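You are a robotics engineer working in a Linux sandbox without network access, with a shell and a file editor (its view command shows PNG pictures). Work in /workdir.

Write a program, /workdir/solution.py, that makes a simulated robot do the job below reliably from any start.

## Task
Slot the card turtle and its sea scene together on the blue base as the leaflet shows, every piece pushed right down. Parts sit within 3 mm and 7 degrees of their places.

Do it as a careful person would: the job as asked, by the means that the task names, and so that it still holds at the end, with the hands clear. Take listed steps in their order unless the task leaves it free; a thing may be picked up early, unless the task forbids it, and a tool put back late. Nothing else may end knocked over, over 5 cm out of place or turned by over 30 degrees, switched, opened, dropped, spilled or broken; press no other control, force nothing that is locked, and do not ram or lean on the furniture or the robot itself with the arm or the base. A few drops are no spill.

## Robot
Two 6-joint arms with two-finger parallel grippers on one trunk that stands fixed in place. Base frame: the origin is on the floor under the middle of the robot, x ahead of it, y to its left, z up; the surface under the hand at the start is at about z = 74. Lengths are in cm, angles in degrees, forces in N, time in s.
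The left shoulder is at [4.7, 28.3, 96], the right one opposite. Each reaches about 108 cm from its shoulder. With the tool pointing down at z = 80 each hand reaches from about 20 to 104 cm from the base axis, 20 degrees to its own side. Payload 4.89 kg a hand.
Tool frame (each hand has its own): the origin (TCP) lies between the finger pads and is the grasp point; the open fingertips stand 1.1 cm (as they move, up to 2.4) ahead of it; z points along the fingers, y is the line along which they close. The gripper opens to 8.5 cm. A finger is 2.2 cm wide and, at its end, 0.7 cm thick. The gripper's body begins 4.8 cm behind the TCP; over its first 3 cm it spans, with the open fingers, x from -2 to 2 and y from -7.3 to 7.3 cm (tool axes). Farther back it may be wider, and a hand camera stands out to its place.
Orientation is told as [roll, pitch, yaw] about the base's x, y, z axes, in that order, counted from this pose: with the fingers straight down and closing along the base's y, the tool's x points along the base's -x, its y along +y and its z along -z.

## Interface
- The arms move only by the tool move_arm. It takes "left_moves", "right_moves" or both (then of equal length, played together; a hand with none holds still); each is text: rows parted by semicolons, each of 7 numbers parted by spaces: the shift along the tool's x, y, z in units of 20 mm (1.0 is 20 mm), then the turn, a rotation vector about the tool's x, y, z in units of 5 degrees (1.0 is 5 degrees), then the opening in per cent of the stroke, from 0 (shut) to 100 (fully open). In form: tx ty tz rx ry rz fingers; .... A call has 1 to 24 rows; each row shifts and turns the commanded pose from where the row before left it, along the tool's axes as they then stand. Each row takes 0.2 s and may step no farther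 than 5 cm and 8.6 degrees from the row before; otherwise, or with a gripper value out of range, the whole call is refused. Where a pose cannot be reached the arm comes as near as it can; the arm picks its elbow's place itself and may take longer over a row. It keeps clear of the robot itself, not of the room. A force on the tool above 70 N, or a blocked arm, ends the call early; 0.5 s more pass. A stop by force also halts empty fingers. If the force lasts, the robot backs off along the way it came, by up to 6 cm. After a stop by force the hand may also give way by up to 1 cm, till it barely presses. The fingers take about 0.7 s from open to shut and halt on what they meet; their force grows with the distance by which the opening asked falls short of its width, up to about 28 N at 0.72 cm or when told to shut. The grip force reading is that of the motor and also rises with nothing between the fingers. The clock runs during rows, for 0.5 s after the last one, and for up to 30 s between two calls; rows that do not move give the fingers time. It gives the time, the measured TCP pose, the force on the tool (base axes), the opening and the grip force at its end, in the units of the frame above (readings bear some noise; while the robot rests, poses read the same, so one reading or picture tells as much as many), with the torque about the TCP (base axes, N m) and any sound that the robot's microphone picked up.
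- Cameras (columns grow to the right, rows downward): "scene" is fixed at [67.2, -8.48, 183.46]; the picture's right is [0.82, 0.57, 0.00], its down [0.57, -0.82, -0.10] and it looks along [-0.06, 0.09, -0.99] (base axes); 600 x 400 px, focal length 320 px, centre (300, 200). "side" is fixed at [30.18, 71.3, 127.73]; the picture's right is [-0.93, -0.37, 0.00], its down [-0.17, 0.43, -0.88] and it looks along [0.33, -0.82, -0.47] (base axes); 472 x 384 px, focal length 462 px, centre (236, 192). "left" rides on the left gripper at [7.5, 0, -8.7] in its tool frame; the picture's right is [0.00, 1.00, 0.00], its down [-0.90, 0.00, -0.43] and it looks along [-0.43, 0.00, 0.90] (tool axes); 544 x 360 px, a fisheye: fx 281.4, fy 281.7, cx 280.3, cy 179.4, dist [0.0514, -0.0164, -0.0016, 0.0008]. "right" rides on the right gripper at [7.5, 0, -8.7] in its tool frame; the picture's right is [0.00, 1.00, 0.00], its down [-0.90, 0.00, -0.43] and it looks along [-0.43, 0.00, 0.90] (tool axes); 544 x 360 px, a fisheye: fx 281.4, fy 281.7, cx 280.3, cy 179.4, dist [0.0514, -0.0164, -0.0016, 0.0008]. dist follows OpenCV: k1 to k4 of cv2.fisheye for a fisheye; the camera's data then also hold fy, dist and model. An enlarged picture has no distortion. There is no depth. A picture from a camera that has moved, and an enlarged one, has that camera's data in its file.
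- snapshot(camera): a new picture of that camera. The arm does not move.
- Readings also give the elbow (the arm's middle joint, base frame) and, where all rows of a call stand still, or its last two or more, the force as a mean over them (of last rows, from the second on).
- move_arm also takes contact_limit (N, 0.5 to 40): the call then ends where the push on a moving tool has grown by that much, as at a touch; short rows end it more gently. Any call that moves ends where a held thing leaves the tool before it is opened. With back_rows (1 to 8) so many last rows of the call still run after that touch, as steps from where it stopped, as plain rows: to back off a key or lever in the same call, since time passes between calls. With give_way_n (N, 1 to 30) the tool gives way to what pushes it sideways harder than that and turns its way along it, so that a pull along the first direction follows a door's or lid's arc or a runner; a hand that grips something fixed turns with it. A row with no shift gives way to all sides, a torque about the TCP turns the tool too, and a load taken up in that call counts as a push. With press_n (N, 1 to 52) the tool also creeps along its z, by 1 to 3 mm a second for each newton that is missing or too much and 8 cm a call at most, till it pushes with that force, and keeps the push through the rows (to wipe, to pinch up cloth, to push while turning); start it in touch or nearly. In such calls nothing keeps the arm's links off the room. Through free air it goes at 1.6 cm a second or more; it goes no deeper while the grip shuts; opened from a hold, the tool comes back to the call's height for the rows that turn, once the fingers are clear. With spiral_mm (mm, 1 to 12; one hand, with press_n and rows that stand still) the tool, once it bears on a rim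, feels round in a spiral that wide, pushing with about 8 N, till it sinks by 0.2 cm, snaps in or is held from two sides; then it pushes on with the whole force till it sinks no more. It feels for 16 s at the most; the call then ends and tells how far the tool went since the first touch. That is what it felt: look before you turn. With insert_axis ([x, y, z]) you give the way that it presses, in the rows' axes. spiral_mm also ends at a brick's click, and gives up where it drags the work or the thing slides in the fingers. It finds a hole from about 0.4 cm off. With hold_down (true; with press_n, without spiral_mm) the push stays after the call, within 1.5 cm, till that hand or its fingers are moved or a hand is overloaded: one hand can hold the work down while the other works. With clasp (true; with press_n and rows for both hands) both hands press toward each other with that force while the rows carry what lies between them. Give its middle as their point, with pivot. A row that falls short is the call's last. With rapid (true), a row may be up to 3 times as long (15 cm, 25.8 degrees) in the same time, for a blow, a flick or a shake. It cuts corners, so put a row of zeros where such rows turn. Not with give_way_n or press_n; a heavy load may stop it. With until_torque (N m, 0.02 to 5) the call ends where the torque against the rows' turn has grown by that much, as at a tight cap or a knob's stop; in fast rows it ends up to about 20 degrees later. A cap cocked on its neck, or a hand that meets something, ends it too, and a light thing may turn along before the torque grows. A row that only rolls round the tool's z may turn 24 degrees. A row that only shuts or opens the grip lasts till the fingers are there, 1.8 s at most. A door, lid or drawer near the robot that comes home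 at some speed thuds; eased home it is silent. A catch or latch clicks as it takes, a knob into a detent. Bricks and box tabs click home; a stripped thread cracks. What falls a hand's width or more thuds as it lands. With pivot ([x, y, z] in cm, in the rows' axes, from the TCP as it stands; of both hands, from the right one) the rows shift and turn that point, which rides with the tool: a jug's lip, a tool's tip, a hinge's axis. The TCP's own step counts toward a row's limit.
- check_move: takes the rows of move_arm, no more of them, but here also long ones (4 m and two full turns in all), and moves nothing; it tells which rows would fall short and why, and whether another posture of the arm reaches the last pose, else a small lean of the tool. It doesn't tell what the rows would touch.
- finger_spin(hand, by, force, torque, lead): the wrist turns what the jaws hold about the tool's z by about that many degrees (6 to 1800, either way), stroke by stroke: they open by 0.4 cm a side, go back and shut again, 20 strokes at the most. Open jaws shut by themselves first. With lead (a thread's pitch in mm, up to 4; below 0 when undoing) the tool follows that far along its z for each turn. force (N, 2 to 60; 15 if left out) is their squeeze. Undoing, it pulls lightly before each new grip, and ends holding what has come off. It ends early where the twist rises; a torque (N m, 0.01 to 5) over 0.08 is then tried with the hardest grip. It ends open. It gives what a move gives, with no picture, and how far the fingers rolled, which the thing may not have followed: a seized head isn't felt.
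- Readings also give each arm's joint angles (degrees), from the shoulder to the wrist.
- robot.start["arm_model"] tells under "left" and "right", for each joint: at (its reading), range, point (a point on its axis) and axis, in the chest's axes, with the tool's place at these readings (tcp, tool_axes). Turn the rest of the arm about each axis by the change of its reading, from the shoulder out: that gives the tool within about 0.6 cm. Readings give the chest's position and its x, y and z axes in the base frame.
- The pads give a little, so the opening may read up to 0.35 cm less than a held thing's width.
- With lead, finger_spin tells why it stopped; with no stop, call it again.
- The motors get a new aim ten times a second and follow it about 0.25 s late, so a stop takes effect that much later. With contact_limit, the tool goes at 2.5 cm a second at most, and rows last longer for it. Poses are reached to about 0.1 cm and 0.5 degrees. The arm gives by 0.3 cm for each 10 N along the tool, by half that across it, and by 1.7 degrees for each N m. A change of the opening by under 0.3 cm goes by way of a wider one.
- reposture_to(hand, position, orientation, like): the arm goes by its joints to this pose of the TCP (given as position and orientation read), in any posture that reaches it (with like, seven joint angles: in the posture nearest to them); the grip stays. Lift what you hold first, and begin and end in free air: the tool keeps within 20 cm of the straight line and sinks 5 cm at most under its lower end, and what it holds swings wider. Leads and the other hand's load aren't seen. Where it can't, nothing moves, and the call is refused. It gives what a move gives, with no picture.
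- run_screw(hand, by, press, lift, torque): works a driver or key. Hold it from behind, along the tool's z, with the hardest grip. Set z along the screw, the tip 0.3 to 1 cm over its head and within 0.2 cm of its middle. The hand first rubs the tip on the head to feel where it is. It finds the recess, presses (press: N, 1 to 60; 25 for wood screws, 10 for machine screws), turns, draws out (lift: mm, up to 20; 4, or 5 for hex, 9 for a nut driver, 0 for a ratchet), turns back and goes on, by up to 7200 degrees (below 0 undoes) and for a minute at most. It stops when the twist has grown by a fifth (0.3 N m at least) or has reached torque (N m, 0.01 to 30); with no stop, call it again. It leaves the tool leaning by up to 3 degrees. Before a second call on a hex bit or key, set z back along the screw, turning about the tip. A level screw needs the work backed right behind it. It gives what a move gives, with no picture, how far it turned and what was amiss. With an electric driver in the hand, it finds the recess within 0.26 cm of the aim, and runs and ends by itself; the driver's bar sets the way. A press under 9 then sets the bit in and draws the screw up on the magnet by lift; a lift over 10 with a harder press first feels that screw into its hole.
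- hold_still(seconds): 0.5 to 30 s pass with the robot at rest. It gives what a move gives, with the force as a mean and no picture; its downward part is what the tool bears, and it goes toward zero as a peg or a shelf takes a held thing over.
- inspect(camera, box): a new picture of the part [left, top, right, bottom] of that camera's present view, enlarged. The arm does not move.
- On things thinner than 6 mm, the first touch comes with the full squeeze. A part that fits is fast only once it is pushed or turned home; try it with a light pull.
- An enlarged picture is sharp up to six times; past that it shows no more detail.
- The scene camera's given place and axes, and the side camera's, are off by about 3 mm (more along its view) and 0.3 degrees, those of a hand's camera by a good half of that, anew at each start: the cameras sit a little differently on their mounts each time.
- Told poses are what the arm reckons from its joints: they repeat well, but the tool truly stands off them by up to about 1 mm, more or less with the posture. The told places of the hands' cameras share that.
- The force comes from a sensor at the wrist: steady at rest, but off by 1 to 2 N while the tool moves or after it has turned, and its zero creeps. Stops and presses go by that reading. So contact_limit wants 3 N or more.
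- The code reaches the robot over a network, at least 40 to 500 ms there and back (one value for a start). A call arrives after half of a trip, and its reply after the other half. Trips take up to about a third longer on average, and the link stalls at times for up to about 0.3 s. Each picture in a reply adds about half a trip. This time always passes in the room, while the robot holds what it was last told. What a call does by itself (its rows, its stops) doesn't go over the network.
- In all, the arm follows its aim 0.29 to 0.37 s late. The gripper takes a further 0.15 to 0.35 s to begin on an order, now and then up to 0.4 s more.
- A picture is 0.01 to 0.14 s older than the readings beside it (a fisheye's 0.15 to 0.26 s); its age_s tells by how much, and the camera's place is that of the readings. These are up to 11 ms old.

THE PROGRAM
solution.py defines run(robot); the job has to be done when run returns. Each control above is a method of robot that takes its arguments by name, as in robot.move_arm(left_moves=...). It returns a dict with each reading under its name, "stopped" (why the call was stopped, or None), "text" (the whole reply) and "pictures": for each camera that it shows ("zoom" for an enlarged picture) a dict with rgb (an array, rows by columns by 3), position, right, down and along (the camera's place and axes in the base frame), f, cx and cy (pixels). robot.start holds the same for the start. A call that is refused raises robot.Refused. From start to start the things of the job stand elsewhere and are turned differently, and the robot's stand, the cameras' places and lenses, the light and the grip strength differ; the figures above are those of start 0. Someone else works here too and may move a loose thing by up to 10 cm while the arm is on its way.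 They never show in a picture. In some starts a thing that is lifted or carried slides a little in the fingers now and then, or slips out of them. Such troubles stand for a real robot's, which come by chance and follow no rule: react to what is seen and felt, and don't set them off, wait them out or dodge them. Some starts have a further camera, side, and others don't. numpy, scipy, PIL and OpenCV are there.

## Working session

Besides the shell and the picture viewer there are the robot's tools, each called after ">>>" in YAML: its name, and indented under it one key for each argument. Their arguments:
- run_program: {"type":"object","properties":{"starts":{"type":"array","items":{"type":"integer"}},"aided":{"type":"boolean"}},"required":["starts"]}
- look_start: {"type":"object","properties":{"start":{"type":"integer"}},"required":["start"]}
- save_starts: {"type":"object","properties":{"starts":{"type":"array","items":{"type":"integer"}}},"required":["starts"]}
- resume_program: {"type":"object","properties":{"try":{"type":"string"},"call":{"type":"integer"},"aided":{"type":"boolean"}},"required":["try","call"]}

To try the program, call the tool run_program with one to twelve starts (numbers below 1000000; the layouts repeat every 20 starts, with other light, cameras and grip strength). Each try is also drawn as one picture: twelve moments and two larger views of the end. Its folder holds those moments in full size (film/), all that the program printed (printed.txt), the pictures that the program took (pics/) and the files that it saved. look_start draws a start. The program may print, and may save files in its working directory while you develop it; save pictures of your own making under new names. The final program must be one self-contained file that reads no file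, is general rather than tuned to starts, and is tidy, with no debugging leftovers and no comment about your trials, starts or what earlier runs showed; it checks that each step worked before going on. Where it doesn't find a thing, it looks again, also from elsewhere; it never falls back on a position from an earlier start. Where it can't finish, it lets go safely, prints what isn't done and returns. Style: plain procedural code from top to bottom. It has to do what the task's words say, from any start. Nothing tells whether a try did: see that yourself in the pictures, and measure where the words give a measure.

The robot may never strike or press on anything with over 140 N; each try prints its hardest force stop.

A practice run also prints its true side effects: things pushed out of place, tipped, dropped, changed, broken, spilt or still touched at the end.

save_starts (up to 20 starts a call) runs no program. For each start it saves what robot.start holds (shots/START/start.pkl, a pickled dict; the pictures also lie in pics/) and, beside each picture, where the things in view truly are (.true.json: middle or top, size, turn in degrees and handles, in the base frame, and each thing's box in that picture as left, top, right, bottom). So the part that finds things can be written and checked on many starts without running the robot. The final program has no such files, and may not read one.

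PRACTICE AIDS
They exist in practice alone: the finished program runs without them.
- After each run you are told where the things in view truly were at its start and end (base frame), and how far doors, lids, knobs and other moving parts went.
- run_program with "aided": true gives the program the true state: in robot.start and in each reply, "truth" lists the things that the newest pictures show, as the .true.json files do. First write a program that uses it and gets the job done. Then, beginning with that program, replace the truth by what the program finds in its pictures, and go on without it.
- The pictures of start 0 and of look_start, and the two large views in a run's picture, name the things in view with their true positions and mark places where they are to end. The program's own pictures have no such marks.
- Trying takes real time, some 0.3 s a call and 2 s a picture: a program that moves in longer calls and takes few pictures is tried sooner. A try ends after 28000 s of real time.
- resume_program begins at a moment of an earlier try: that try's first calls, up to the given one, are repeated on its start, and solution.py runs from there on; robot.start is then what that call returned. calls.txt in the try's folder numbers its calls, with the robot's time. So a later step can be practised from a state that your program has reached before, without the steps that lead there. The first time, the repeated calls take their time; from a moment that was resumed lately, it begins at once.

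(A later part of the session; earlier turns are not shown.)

View /workdir/pics/all_scene.png

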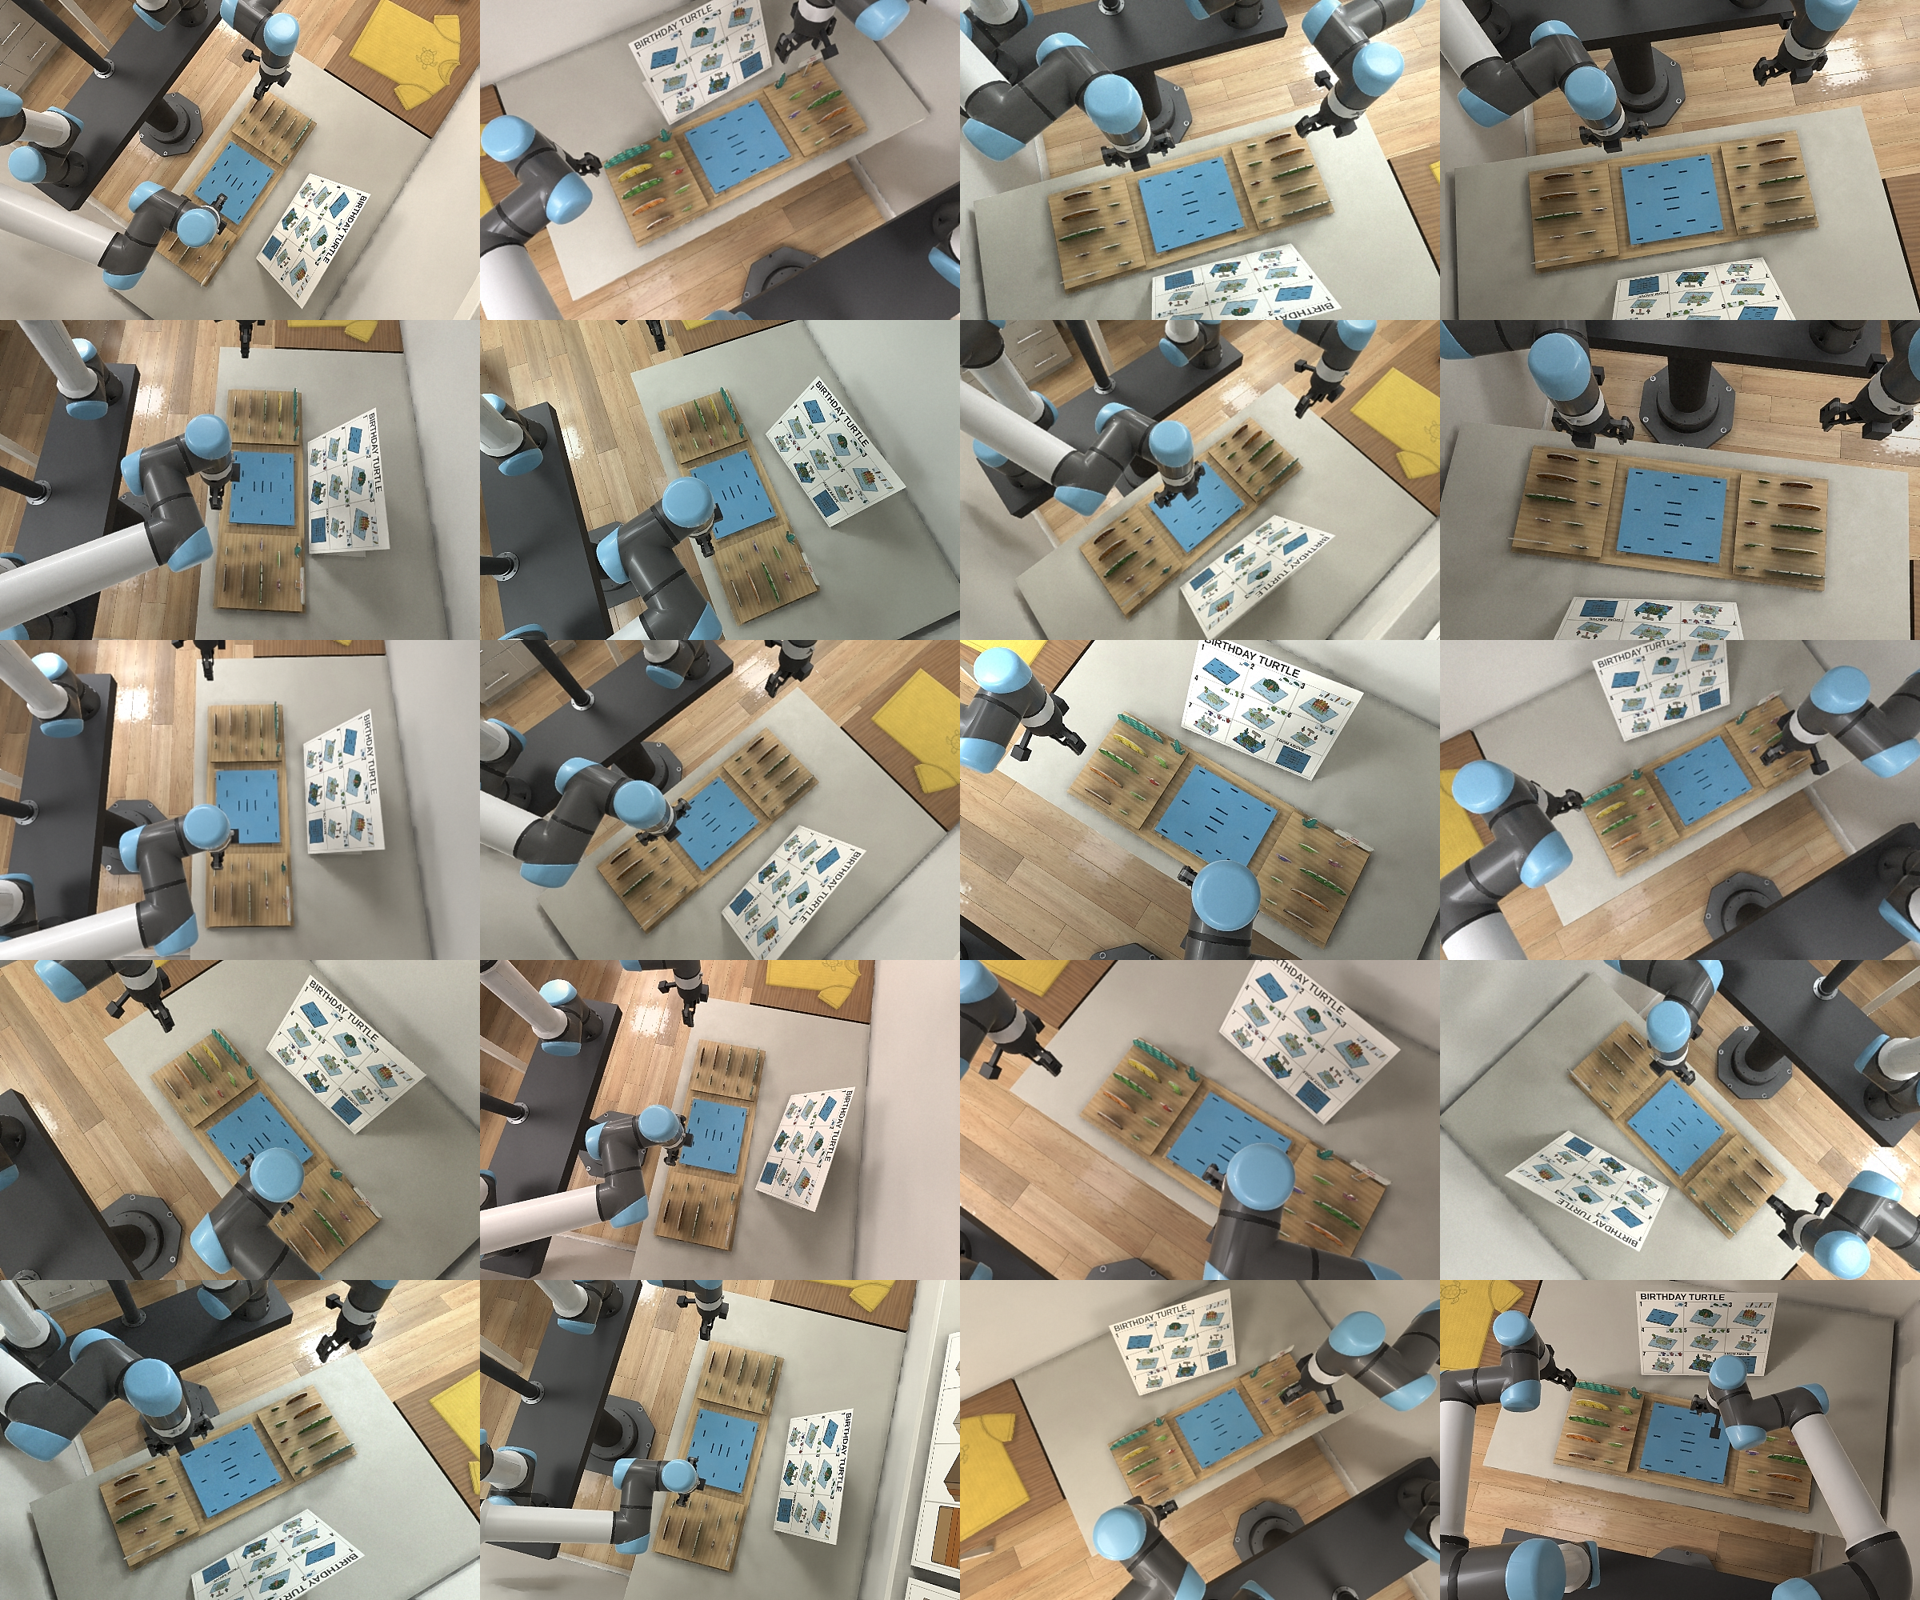

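```bash
mkdir -p /workdir/dev; cd /workdir; cat > dev/lib0.py <<'E'
import numpy as np, cv2, pickle, time
from scipy.spatial.transform import Rotation as Rot
from PIL import Image
R0 = np.diag([-1.0, 1.0, -1.0])
def rot(rpy): return Rot.from_euler('xyz', rpy, degrees=True).as_matrix() @ R0
S = {}
def pose(h):
    r = S['last']
    return np.array(r[h+'_position'], float), rot(r[h+'_orientation'])
def rows_to(p, R, p1, R1, grip, step=4.0, turn=8.0, n=None):
    rv = Rot.from_matrix(R.T @ R1).as_rotvec()
    if n is None: n = max(1, int(np.ceil(max(np.linalg.norm(p1-p)/step, np.degrees(np.linalg.norm(rv))/turn))))
    out = []; d = (p1-p)/n; Rs = Rot.from_rotvec(rv/n).as_matrix()
    for i in range(n):
        t = R.T @ d / 2.0; w = np.degrees(rv/n)/5.0
        out.append(' '.join('%.4f' % v for v in (*t, *w)) + ' %.1f' % grip)
        R = R @ Rs
    return out
def goto(robot, h, p1, R1, grip=100, step=4.0, still=0, **kw):
    p, R = pose(h)
    rows = rows_to(p, R, np.array(p1, float), R1, grip, step) + ['0 0 0 0 0 0 %.1f' % grip]*still
    for i in range(0, len(rows), 24):
        r = robot.move_arm(**{h+'_moves': ';'.join(rows[i:i+24])}, **kw); S['last'] = r
        if r['stopped']: print('STOP', r['stopped']); break
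    print('goto', h, np.round(p1, 2), '->', r[h+'_position'], r[h+'_orientation'], 'F', r[h+'_wrist_force'], 'open', r[h+'_opening'], r[h+'_grip_force'], 't', r['t'], list(r.get('pictures', {})))
    return r
def save(name, pic):
    pickle.dump(pic, open(name+'.pkl', 'wb'))
def zoom(robot, cam, box, name):
    r = robot.inspect(camera=cam, box=[int(b) for b in box]); p = r['pictures']['zoom']; save(name, p)
    print(name, {k: (v.shape if k == 'rgb' else v) for k, v in p.items()}); return p
def snap(robot, cam, name):
    r = robot.snapshot(camera=cam); p = r['pictures'][cam]; save(name, p); return p
E
cat > dev/e1.py <<'E'
def run(robot):
    S['last'] = robot.start
    r = goto(robot, 'right', [80, -8, 104], rot([0, -15, 0]))
    print(r['text'])
    snap(robot, 'right', 'leaf')
    for i, b in enumerate([[150,60,410,300],[170,80,290,200],[270,80,390,200],[170,170,290,290],[270,170,390,290]]):
        zoom(robot, 'right', b, 'leaf%d' % i)
    r = goto(robot, 'right', [60, -8, 95], rot([0, 15, 0]))
    snap(robot, 'right', 'base')
    zoom(robot, 'right', [130,30,430,330], 'basez')
    r = robot.snapshot(camera='side'); print(r['text'])
E
cat dev/lib0.py dev/e1.py > solution.py
```

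```text
(no output)
```

>>> run_program:
  starts: [0]

```text
start 0: the program ran to its end; ended at 9 s after 11 calls; force stops 0; side effects: none; picture: runs/003_start0/film.png
truly, at the start (base frame, cm): long shell rib middle [75.6, 24.9, 79.2], turned -90.0 degrees; short shell rib middle [64.0, 24.7, 78.9], turned -90.0 degrees; short shell rib middle [64.0, -40.7, 78.9], turned -90.0 degrees; large shell arch middle [69.8, 24.7, 78.7], turned -90.0 degrees; medium shell arch middle [58.2, 25.3, 78.5], turned -90.0 degrees; medium shell arch middle [58.2, -40.3, 78.5], turned -90.0 degrees; small shell arch middle [52.4, 24.3, 78.0], turned -90.0 degrees; small shell arch middle [52.4, -39.9, 78.0], turned -90.0 degrees; turtle head middle [69.8, 13.7, 78.9], turned -90.0 degrees; turtle tail middle [52.4, -31.3, 77.4], turned -90.0 degrees; large flipper middle [58.2, 14.0, 77.6], turned -90.0 degrees; large flipper middle [69.8, -33.5, 77.6], turned -90.0 degrees; small flipper middle [52.4, 15.3, 77.2], turned -90.0 degrees; small flipper middle [58.2, -30.0, 77.2], turned -90.0 degrees; seaweed frond middle [75.6, 11.7, 80.7], turned -90.0 degrees; seaweed frond middle [75.6, -30.3, 80.7], turned -90.0 degrees
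truly, at the end (base frame, cm): long shell rib middle [75.6, 24.9, 79.2], turned -90.0 degrees; short shell rib middle [64.0, 24.7, 78.9], turned -90.0 degrees; short shell rib middle [64.0, -40.7, 78.9], turned -90.0 degrees; large shell arch middle [69.8, 24.7, 78.7], turned -90.0 degrees; medium shell arch middle [58.2, 25.3, 78.5], turned -90.0 degrees; medium shell arch middle [58.2, -40.3, 78.5], turned -90.0 degrees; small shell arch middle [52.4, 24.3, 78.0], turned -90.0 degrees; small shell arch middle [52.4, -39.9, 78.0], turned -90.0 degrees; turtle head middle [69.8, 13.7, 78.9], turned -90.0 degrees; turtle tail middle [52.4, -31.3, 77.4], turned -90.0 degrees; large flipper middle [58.2, 14.0, 77.6], turned -90.0 degrees; large flipper middle [69.8, -33.5, 77.6], turned -90.0 degrees; small flipper middle [52.4, 15.3, 77.2], turned -90.0 degrees; small flipper middle [58.2, -30.0, 77.2], turned -90.0 degrees; seaweed frond middle [75.6, 11.7, 80.7], turned -90.0 degrees; seaweed frond middle [75.6, -30.3, 80.7], turned -90.0 degrees
4.7, -0.1] F [0.0, -0.1, 0.5] open 8.52 0.0 t 1.8 []
t: 1.8
left_position: [55.87, 23.88, 104.15]
left_orientation: [0.0, 0.0, 0.0]
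left_wrist_force: [-0.4, 0.1, 0.0]
left_moment: [-0.01, -0.05, 0.0]
left_opening: 8.52
left_grip_force: 0.1
left_joint angles: [5.4, 4.7, 0.0, 100.1, 104.8, 90.0, 5.4]
left_elbow: [9.41, 41.01, 138.42]
right_position: [79.99, -7.92, 103.93]
right_orientation: [0.0, -14.7, -0.1]
right_wrist_force: [0.0, -0.1, 0.5]
right_moment: [0.0, 0.0, 0.0]
right_opening: 8.52
right_grip_force: 0.0
right_joint angles: [16.5, 37.9, 0.0, 58.9, 110.8, 94.1, 16.1]
right_elbow: [30.81, -33.91, 129.5]
right joints allow a turn about the tool's z of: [160.0, -190.0]
chest position: [0.01, 0.0, 96.01]
chest axes: [[1.0, 0.0001, 0.0], [-0.0001, 1.0, 0.0], [0.0, 0.0, 1.0]]
leaf0 {'position': array([ 70.54,  -8.04, 110.43]), 'right': array([0.0028, 1.    , 0.003 ]), 'down': array([ 0.761 , -0.0041,  0.6488]), 'along': array([ 6.488e-01,  4.000e-04, -7.610e-01]), 'f': 520.4, 'cx': 272.5, 'cy': 270.4, 'age_s': 0.186, 'rgb': (544, 544, 3)}
leaf1 {'position': array([ 70.54,  -8.04, 110.43]), 'right': array([0.0028, 1.    , 0.0029]), 'down': array([ 0.761 , -0.004 ,  0.6488]), 'along': array([ 6.488e-01,  3.000e-04, -7.610e-01]), 'f': 1177.6, 'cx': 501.7, 'cy': 452.8, 'age_s': 0.192, 'rgb': (544, 544, 3)}
leaf2 {'position': array([ 70.54,  -8.04, 110.43]), 'right': array([0.0028, 1.    , 0.0029]), 'down': array([ 0.761 , -0.004 ,  0.6487]), 'along': array([ 6.487e-01,  3.000e-04, -7.610e-01]), 'f': 1178.7, 'cx': 44.5, 'cy': 452.7, 'age_s': 0.191, 'rgb': (544, 544, 3)}
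leaf3 {'position': array([ 70.54,  -8.04, 110.43]), 'right': array([0.0028, 1.    , 0.0029]), 'down': array([ 0.761 , -0.004 ,  0.6487]), 'along': array([ 6.487e-01,  3.000e-04, -7.610e-01]), 'f': 1166.3, 'cx': 501.6, 'cy': 40.7, 'age_s': 0.186, 'rgb': (544, 544, 3)}
leaf4 {'position': array([ 70.54,  -8.04, 110.43]), 'right': array([0.0029, 1.    , 0.0029]), 'down': array([ 0.761 , -0.0041,  0.6487]), 'along': array([ 6.487e-01,  3.000e-04, -7.610e-01]), 'f': 1166.3, 'cx': 44.6, 'cy': 40.9, 'age_s': 0.186, 'rgb': (544, 544, 3)}
goto right [60 -8 95] -> [59.98, -8.14, 94.96] [0.1, 14.4, 0.3] F [0.0, -0.1, 0.8] open 8.52 0.1 t 7.5 []
basez {'position': array([ 55.04,  -8.22, 105.25]), 'right': array([-0.0042,  1.    ,  0.0012]), 'down': array([0.9814, 0.0039, 0.1921]), 'along': array([ 0.1921,  0.002 , -0.9813]), 'f': 423.5, 'cx': 272.5, 'cy': 270.5, 'age_s': 0.192, 'rgb': (544, 544, 3)}
taken
```

```bash
cd /workdir; ls -R runs/003_start0 | head -70; cat runs/003_start0/calls.txt; head -3 runs/003_start0/printed.txt
```

```text
runs/003_start0:
base.pkl
basez.pkl
calls.txt
film
film.png
leaf.pkl
leaf0.pkl
leaf1.pkl
leaf2.pkl
leaf3.pkl
leaf4.pkl
pics
printed.txt
solution.py

runs/003_start0/film:
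00_0s.png
01_0s.png
02_0s.png
03_5s.png
04_5s.png
05_5s.png
06_5s.png
07_5s.png
08_5s.png
09_9s.png
10_9s.png
11_9s.png

runs/003_start0/pics:
000_left.json
000_left.png
000_right.json
000_right.png
000_scene.json
000_scene.png
000_side.json
000_side.png
002_right.json
002_right.png
003_zoom.json
003_zoom.png
004_zoom.json
004_zoom.png
005_zoom.json
005_zoom.png
006_zoom.json
006_zoom.png
007_zoom.json
007_zoom.png
010_right.json
010_right.png
011_zoom.json
011_zoom.png
012_side.json
012_side.png
1 1.8 s move_arm
2 2.2 s snapshot
3 2.7 s inspect
4 3.3 s inspect
5 3.9 s inspect
6 4.5 s inspect
7 5.1 s inspect
8 7.5 s move_arm
9 7.9 s snapshot
10 8.5 s inspect
11 9.1 s snapshot
goto right [ 80  -8 104] -> [79.99, -7.92, 103.93] [0.0, -14.7, -0.1] F [0.0, -0.1, 0.5] open 8.52 0.0 t 1.8 []
t: 1.8
left_position: [55.87, 23.88, 104.15]
```

View /workdir/runs/003_start0/pics/002_right.png

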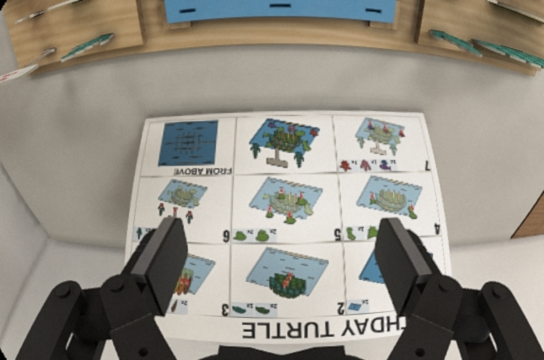

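View /workdir/runs/003_start0/pics/003_zoom.png

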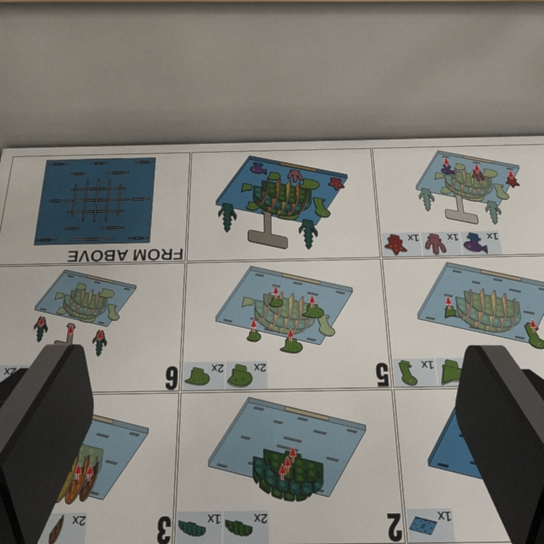

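View /workdir/runs/003_start0/pics/011_zoom.png

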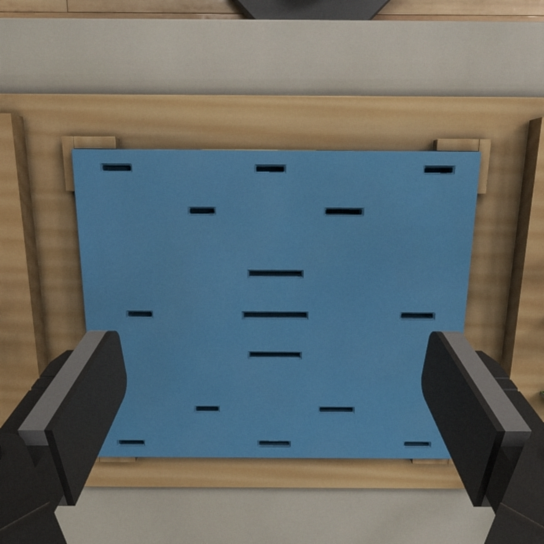

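```bash
cd /workdir; cat > dev/e1.py <<'E'
def run(robot):
    S['last'] = robot.start
    r = goto(robot, 'right', [80, -8, 104], rot([0, -35, 0]), still=2)
    snap(robot, 'right', 'leaf')
    k=0
    for y in (20,85,150):
        for x in (120,222,324):
            zoom(robot, 'right', [x,y,x+112,y+85], 'leaf%d' % k); k+=1
E
cat dev/lib0.py dev/e1.py > solution.py
```

```text
(no output)
```

>>> run_program:
  starts: [0]

```text
start 0: the program ran to its end; ended at 8 s after 11 calls; force stops 0; side effects: none; picture: runs/004_start0/film.png
truly, at the start (base frame, cm): long shell rib middle [75.6, 24.9, 79.2], turned -90.0 degrees; short shell rib middle [64.0, 24.7, 78.9], turned -90.0 degrees; short shell rib middle [64.0, -40.7, 78.9], turned -90.0 degrees; large shell arch middle [69.8, 24.7, 78.7], turned -90.0 degrees; medium shell arch middle [58.2, 25.3, 78.5], turned -90.0 degrees; medium shell arch middle [58.2, -40.3, 78.5], turned -90.0 degrees; small shell arch middle [52.4, 24.3, 78.0], turned -90.0 degrees; small shell arch middle [52.4, -39.9, 78.0], turned -90.0 degrees; turtle head middle [69.8, 13.7, 78.9], turned -90.0 degrees; turtle tail middle [52.4, -31.3, 77.4], turned -90.0 degrees; large flipper middle [58.2, 14.0, 77.6], turned -90.0 degrees; large flipper middle [69.8, -33.5, 77.6], turned -90.0 degrees; small flipper middle [52.4, 15.3, 77.2], turned -90.0 degrees; small flipper middle [58.2, -30.0, 77.2], turned -90.0 degrees; seaweed frond middle [75.6, 11.7, 80.7], turned -90.0 degrees; seaweed frond middle [75.6, -30.3, 80.7], turned -90.0 degrees
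truly, at the end (base frame, cm): long shell rib middle [75.6, 24.9, 79.2], turned -90.0 degrees; short shell rib middle [64.0, 24.7, 78.9], turned -90.0 degrees; short shell rib middle [64.0, -40.7, 78.9], turned -90.0 degrees; large shell arch middle [69.8, 24.7, 78.7], turned -90.0 degrees; medium shell arch middle [58.2, 25.3, 78.5], turned -90.0 degrees; medium shell arch middle [58.2, -40.3, 78.5], turned -90.0 degrees; small shell arch middle [52.4, 24.3, 78.0], turned -90.0 degrees; small shell arch middle [52.4, -39.9, 78.0], turned -90.0 degrees; turtle head middle [69.8, 13.7, 78.9], turned -90.0 degrees; turtle tail middle [52.4, -31.3, 77.4], turned -90.0 degrees; large flipper middle [58.2, 14.0, 77.6], turned -90.0 degrees; large flipper middle [69.8, -33.5, 77.6], turned -90.0 degrees; small flipper middle [52.4, 15.3, 77.2], turned -90.0 degrees; small flipper middle [58.2, -30.0, 77.2], turned -90.0 degrees; seaweed frond middle [75.6, 11.7, 80.7], turned -90.0 degrees; seaweed frond middle [75.6, -30.3, 80.7], turned -90.0 degrees
ght [ 80  -8 104] -> [79.96, -7.96, 103.95] [-0.1, -35.0, -0.1] F [0.2, 0.2, 0.4] open 8.52 0.0 t 2.2 []
leaf0 {'position': array([ 68.87,  -8.02, 106.77]), 'right': array([ 3.5e-03,  1.0e+00, -8.0e-04]), 'down': array([ 0.4905, -0.0011,  0.8714]), 'along': array([ 0.8714, -0.0034, -0.4905]), 'f': 1026.7, 'cx': 724.9, 'cy': 771.3, 'age_s': 0.168, 'rgb': (544, 544, 3)}
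leaf1 {'position': array([ 68.87,  -8.02, 106.76]), 'right': array([ 3.5e-03,  1.0e+00, -8.0e-04]), 'down': array([ 0.4906, -0.0011,  0.8714]), 'along': array([ 0.8714, -0.0034, -0.4906]), 'f': 1222.5, 'cx': 283.2, 'cy': 823.4, 'age_s': 0.187, 'rgb': (544, 544, 3)}
leaf2 {'position': array([ 68.87,  -8.01, 106.76]), 'right': array([ 3.5e-03,  1.0e+00, -8.0e-04]), 'down': array([ 0.4906, -0.0011,  0.8713]), 'along': array([ 0.8713, -0.0034, -0.4906]), 'f': 1042.5, 'cx': -166.5, 'cy': 776.2, 'age_s': 0.172, 'rgb': (544, 544, 3)}
leaf3 {'position': array([ 68.87,  -8.01, 106.76]), 'right': array([ 3.5e-03,  1.0e+00, -8.0e-04]), 'down': array([ 0.4906, -0.0011,  0.8714]), 'along': array([ 0.8714, -0.0034, -0.4906]), 'f': 1131.6, 'cx': 739.5, 'cy': 508.4, 'age_s': 0.191, 'rgb': (544, 544, 3)}
leaf4 {'position': array([ 68.87,  -8.01, 106.76]), 'right': array([ 3.5e-03,  1.0e+00, -8.0e-04]), 'down': array([ 0.4906, -0.0011,  0.8714]), 'along': array([ 0.8713, -0.0034, -0.4906]), 'f': 1307.9, 'cx': 283.2, 'cy': 523.0, 'age_s': 0.18, 'rgb': (544, 544, 3)}
leaf5 {'position': array([ 68.87,  -8.01, 106.76]), 'right': array([ 3.5e-03,  1.0e+00, -8.0e-04]), 'down': array([ 0.4906, -0.0011,  0.8714]), 'along': array([ 0.8714, -0.0034, -0.4906]), 'f': 1146.5, 'cx': -179.5, 'cy': 510.0, 'age_s': 0.186, 'rgb': (544, 544, 3)}
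leaf6 {'position': array([ 68.87,  -8.01, 106.76]), 'right': array([ 3.5e-03,  1.0e+00, -8.0e-04]), 'down': array([ 0.4906, -0.0011,  0.8714]), 'along': array([ 0.8713, -0.0034, -0.4906]), 'f': 1173.1, 'cx': 747.1, 'cy': 210.2, 'age_s': 0.178, 'rgb': (544, 544, 3)}
leaf7 {'position': array([ 68.87,  -8.01, 106.76]), 'right': array([ 3.5e-03,  1.0e+00, -8.0e-04]), 'down': array([ 0.4906, -0.0011,  0.8714]), 'along': array([ 0.8713, -0.0034, -0.4906]), 'f': 1336.6, 'cx': 283.4, 'cy': 207.6, 'age_s': 0.194, 'rgb': (544, 544, 3)}
leaf8 {'position': array([ 68.87,  -8.01, 106.76]), 'right': array([ 3.5e-03,  1.0e+00, -8.0e-04]), 'down': array([ 0.4906, -0.0011,  0.8714]), 'along': array([ 0.8714, -0.0034, -0.4906]), 'f': 1185.6, 'cx': -185.6, 'cy': 209.8, 'age_s': 0.17, 'rgb': (544, 544, 3)}
```

```bash
cd /workdir; python3 - <<'E'
import pickle,numpy as np
from PIL import Image
ims=[pickle.load(open(f'runs/004_start0/leaf{i}.pkl','rb'))['rgb'] for i in range(9)]
m=np.vstack([np.hstack(ims[r*3:r*3+3]) for r in range(3)])[::-1,::-1]
m=np.clip((m/255.)**0.8*1.15*255,0,255).astype('uint8')
Image.fromarray(m).save('pics/leaf.png')
E
```

```text
(no output)
```

View /workdir/pics/leaf.png

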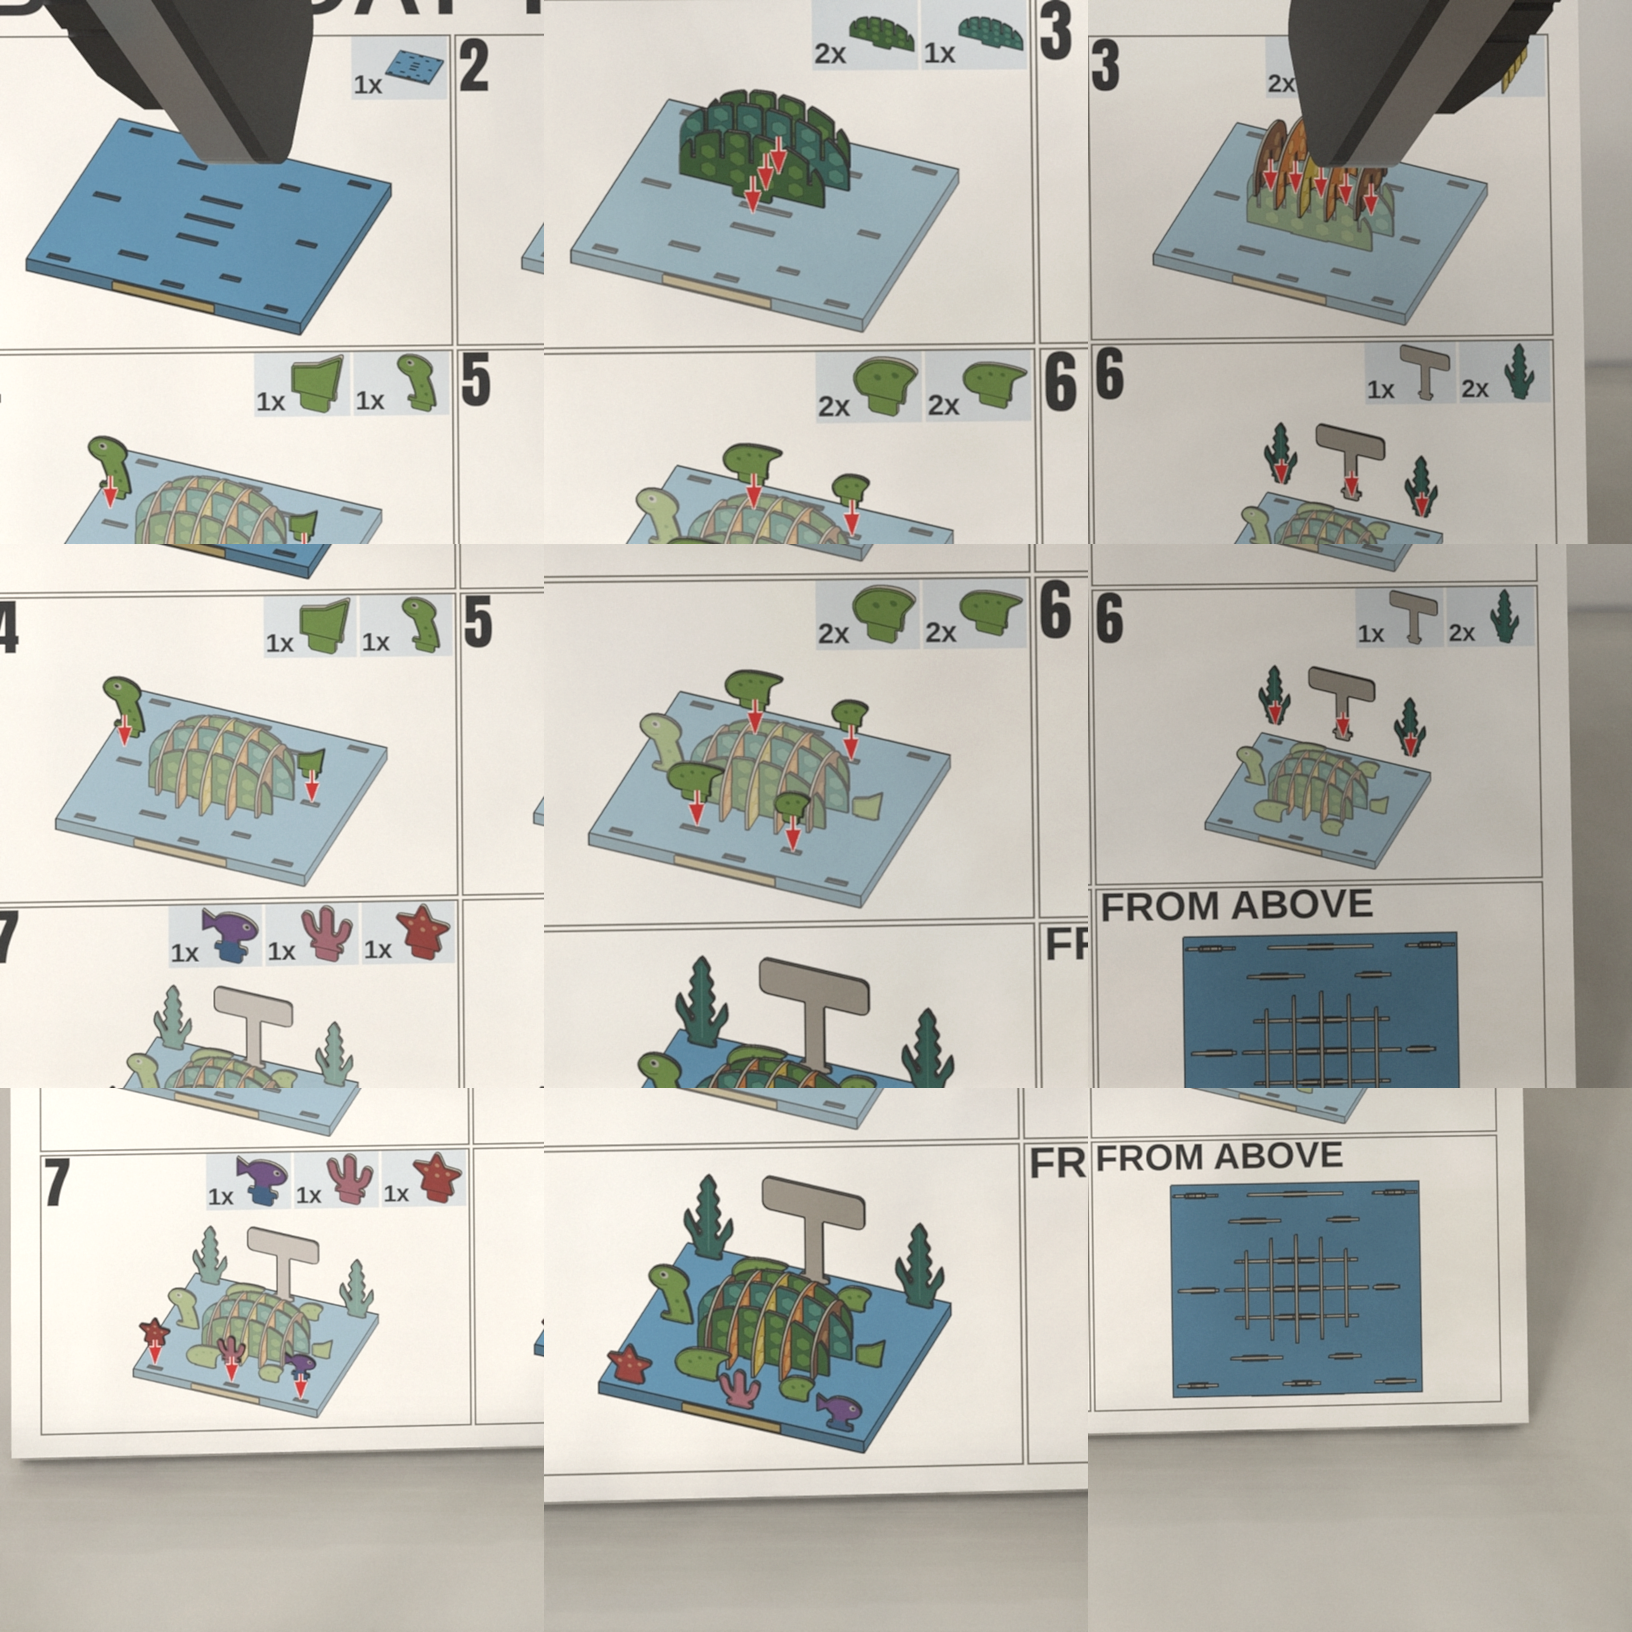

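```bash
cd /workdir; cat >> dev/lib0.py <<'E'
def project(pic, P):
    d = np.asarray(P, float) - pic['position']
    x, y, z = d @ pic['right'], d @ pic['down'], d @ pic['along']
    if pic.get('model') == 'fisheye':
        r = np.hypot(x, y) + 1e-9; th = np.arctan2(r, z); k = pic['dist']
        s = th*(1+k[0]*th**2+k[1]*th**4+k[2]*th**6+k[3]*th**8)/r
        return np.stack([pic['cx']+pic['f']*x*s, pic['cy']+pic['fy']*y*s], -1)
    return np.stack([pic['cx']+pic['f']*x/z, pic['cy']+pic['f']*y/z], -1)
def campose(h):
    p, R = pose(h); c = dict(S['start']['pictures'][h]); c['position'] = p + R @ np.array([7.5, 0, -8.7])
    c['right'] = R @ [0, 1, 0]; c['down'] = R @ [-0.9018, 0, -0.4321]; c['along'] = R @ [-0.4321, 0, 0.9018]
    return c
def zoom_at(robot, h, pts, name, minsize=90):
    uv = project(campose(h), pts); lo, hi = uv.min(0), uv.max(0); c = (lo+hi)/2; s = max((hi-lo).max(), minsize)/2
    b = np.array([c[0]-s, c[1]-s, c[0]+s, c[1]+s]); b = np.clip(b, 0, [544, 360, 544, 360])
    p = robot.inspect(camera=h, box=[int(v) for v in b])['pictures']['zoom']; save(name, p); return p
E
cat > dev/e1.py <<'E'
def run(robot):
    S['last'] = S['start'] = robot.start
    for h, yb, ys in (('left', 24.8, 14), ('right', -40.4, -31)):
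        for i, x in enumerate((52.4, 58.2, 64, 69.8, 75.6)):
            for nm, y, w in (('b', yb, 8.5), ('s', ys, 4)):
                r = goto(robot, h, [x-5, y, 95], rot([0, -25, 0]), still=1)
                if i == 0 and nm == 'b': snap(robot, h, h+'_all')
                zoom_at(robot, h, [[x, y-w, 76], [x, y+w, 76], [x, y-w, 86], [x, y+w, 86]], '%s_%s%d' % (h, nm, i))
E
cat dev/lib0.py dev/e1.py > solution.py
```

```text
(no output)
```

>>> run_program:
  starts: [0]

```text
start 0: the program ran to its end; ended at 51 s after 42 calls; force stops 0; side effects: none; picture: runs/005_start0/film.png
truly, at the start (base frame, cm): long shell rib middle [75.6, 24.9, 79.2], turned -90.0 degrees; short shell rib middle [64.0, 24.7, 78.9], turned -90.0 degrees; short shell rib middle [64.0, -40.7, 78.9], turned -90.0 degrees; large shell arch middle [69.8, 24.7, 78.7], turned -90.0 degrees; medium shell arch middle [58.2, 25.3, 78.5], turned -90.0 degrees; medium shell arch middle [58.2, -40.3, 78.5], turned -90.0 degrees; small shell arch middle [52.4, 24.3, 78.0], turned -90.0 degrees; small shell arch middle [52.4, -39.9, 78.0], turned -90.0 degrees; turtle head middle [69.8, 13.7, 78.9], turned -90.0 degrees; turtle tail middle [52.4, -31.3, 77.4], turned -90.0 degrees; large flipper middle [58.2, 14.0, 77.6], turned -90.0 degrees; large flipper middle [69.8, -33.5, 77.6], turned -90.0 degrees; small flipper middle [52.4, 15.3, 77.2], turned -90.0 degrees; small flipper middle [58.2, -30.0, 77.2], turned -90.0 degrees; seaweed frond middle [75.6, 11.7, 80.7], turned -90.0 degrees; seaweed frond middle [75.6, -30.3, 80.7], turned -90.0 degrees
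truly, at the end (base frame, cm): long shell rib middle [75.6, 24.9, 79.2], turned -90.0 degrees; short shell rib middle [64.0, 24.7, 78.9], turned -90.0 degrees; short shell rib middle [64.0, -40.7, 78.9], turned -90.0 degrees; large shell arch middle [69.8, 24.7, 78.7], turned -90.0 degrees; medium shell arch middle [58.2, 25.3, 78.5], turned -90.0 degrees; medium shell arch middle [58.2, -40.3, 78.5], turned -90.0 degrees; small shell arch middle [52.4, 24.3, 78.0], turned -90.0 degrees; small shell arch middle [52.4, -39.9, 78.0], turned -90.0 degrees; turtle head middle [69.8, 13.7, 78.9], turned -90.0 degrees; turtle tail middle [52.4, -31.3, 77.4], turned -90.0 degrees; large flipper middle [58.2, 14.0, 77.6], turned -90.0 degrees; large flipper middle [69.8, -33.5, 77.6], turned -90.0 degrees; small flipper middle [52.4, 15.3, 77.2], turned -90.0 degrees; small flipper middle [58.2, -30.0, 77.2], turned -90.0 degrees; seaweed frond middle [75.6, 11.7, 80.7], turned -90.0 degrees; seaweed frond middle [75.6, -30.3, 80.7], turned -90.0 degrees
goto left [47.4 24.8 95. ] -> [47.42, 24.81, 94.99] [-0.2, -25.0, 0.1] F [-1.0, -0.3, 0.2] open 8.52 0.0 t 1.8 []
goto left [47.4 14.  95. ] -> [47.4, 13.94, 94.95] [0.1, -24.9, 0.1] F [-1.1, -0.1, -0.2] open 8.52 0.0 t 4.7 []
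goto left [53.2 24.8 95. ] -> [53.19, 24.83, 95.09] [0.1, -25.2, -0.1] F [-1.3, -0.5, -0.1] open 8.52 0.0 t 7.3 []
goto left [53.2 14.  95. ] -> [53.19, 13.92, 94.96] [0.2, -25.2, 0.0] F [-1.2, 0.3, -0.3] open 8.52 0.1 t 9.9 []
goto left [59.  24.8 95. ] -> [59.04, 24.84, 94.91] [-0.2, -24.7, 0.1] F [-1.2, -0.5, -0.3] open 8.52 0.0 t 12.4 []
goto left [59 14 95] -> [58.99, 14.0, 95.02] [-0.1, -24.8, 0.1] F [-1.4, -0.3, -0.1] open 8.52 0.0 t 14.8 []
goto left [64.8 24.8 95. ] -> [64.83, 24.81, 95.05] [0.1, -25.1, -0.1] F [-0.9, -0.5, -0.1] open 8.52 0.0 t 17.4 []
goto left [64.8 14.  95. ] -> [64.82, 13.98, 95.02] [0.2, -25.1, -0.1] F [-1.1, 0.1, -0.3] open 8.52 0.0 t 19.7 []
goto left [70.6 24.8 95. ] -> [70.62, 24.79, 94.91] [-0.2, -25.0, -0.1] F [-1.1, -0.5, -0.4] open 8.52 0.1 t 22.2 []
goto left [70.6 14.  95. ] -> [70.57, 13.97, 95.06] [-0.1, -25.0, -0.1] F [-1.2, 0.1, 0.0] open 8.52 0.1 t 24.6 []
goto right [ 47.4 -40.4  95. ] -> [47.39, -40.32, 95.01] [0.1, -24.9, 0.1] F [0.5, 0.6, 0.8] open 8.52 0.1 t 27.9 []
goto right [ 47.4 -31.   95. ] -> [47.42, -31.03, 94.96] [-0.2, -24.9, 0.0] F [0.5, -0.2, 0.0] open 8.52 0.0 t 30.7 []
goto right [ 53.2 -40.4  95. ] -> [53.19, -40.43, 94.97] [0.3, -25.1, -0.1] F [0.2, 0.4, 0.1] open 8.52 0.0 t 33.1 []
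goto right [ 53.2 -31.   95. ] -> [53.23, -30.95, 94.98] [-0.1, -25.1, -0.1] F [0.3, -0.5, -0.1] open 8.52 0.0 t 35.5 []
goto right [ 59.  -40.4  95. ] -> [58.94, -40.48, 95.04] [0.0, -25.1, -0.1] F [0.0, 0.2, 0.2] open 8.52 0.1 t 37.8 []
goto right [ 59 -31  95] -> [59.03, -30.94, 94.97] [-0.3, -25.0, 0.4] F [0.2, 0.1, 0.1] open 8.52 0.0 t 40.2 []
goto right [ 64.8 -40.4  95. ] -> [64.77, -40.44, 94.98] [0.2, -24.8, -0.3] F [0.2, 0.5, 0.3] open 8.52 0.1 t 42.7 []
goto right [ 64.8 -31.   95. ] -> [64.78, -30.96, 94.99] [0.2, -25.1, 0.1] F [0.5, 0.0, 0.0] open 8.52 0.1 t 45.1 []
goto right [ 70.6 -40.4  95. ] -> [70.64, -40.47, 95.1] [-0.1, -25.1, -0.2] F [0.1, 0.2, 0.7] open 8.52 0.0 t 47.5 []
goto right [ 70.6 -31.   95. ] -> [70.51, -30.99, 94.89] [-0.1, -25.1, 0.3] F [0.4, 0.4, 0.0] open 8.52 0.0 t 50.0 []
```

```bash
cd /workdir; cat > dev/viz.py <<'E'
import sys; sys.path.insert(0,'/workdir/dev')
from lib0 import *
import json
def load(p):
    if p.endswith('.pkl'): return pickle.load(open(p,'rb'))
    d=json.load(open(p[:-4]+'.json')); d={k:(np.array(v) if isinstance(v,list) else v) for k,v in d.items()}; d['rgb']=np.array(Image.open(p).convert('RGB')); return d
def rectify(pic,o,a,b,ar,br,res):
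    A,B=np.meshgrid(np.arange(ar[0],ar[1],res*np.sign(ar[1]-ar[0])),np.arange(br[0],br[1],res*np.sign(br[1]-br[0])))
    P=np.array(o)+A[...,None]*np.array(a)+B[...,None]*np.array(b)
    uv=project(pic,P).astype(np.float32)-0.5
    return cv2.remap(pic['rgb'],uv[...,0],uv[...,1],cv2.INTER_CUBIC)
def grid(im,ar,br,res,every=1):
    im=im.copy()
    for v in range(int(np.ceil(min(ar))),int(max(ar))+1,every):
        x=int(round(abs(v-ar[0])/res)); cv2.line(im,(x,0),(x,6),(255,0,0)); cv2.putText(im,str(v),(x-8,18),0,0.35,(255,0,0))
        for w in range(int(np.ceil(min(br))),int(max(br))+1,every):
            y=int(round(abs(w-br[0])/res)); cv2.circle(im,(x,y),1,(255,0,255),-1)
    for v in range(int(np.ceil(min(br))),int(max(br))+1,every):
        y=int(round(abs(v-br[0])/res)); cv2.putText(im,str(v),(0,y+4),0,0.35,(255,0,0))
    return im
E
python3 - <<'E'
import sys; sys.path.insert(0,'/workdir/dev')
from viz import *
for h, yb, ys in (('left', 24.8, 14), ('right', -40.4, -31)):
    rows=[]
    for i, x in enumerate((52.4, 58.2, 64, 69.8, 75.6)):
        row=[]
        for nm, y, w in (('b', yb, 8.5), ('s', ys, 5)):
            p=load(f'runs/005_start0/{h}_{nm}{i}.pkl'); ar=(y+w,y-w); br=(87.5 if i==4 else 83.5,75.5)
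            row.append(grid(rectify(p,[x-0.15,0,0],[0,1,0],[0,0,1],ar,br,0.03),ar,br,0.03))
        rows.append(np.hstack(row))
    Image.fromarray(np.vstack(rows)).save(f'pics/{h}_rack.png')
E
```

```text
(no output)
```

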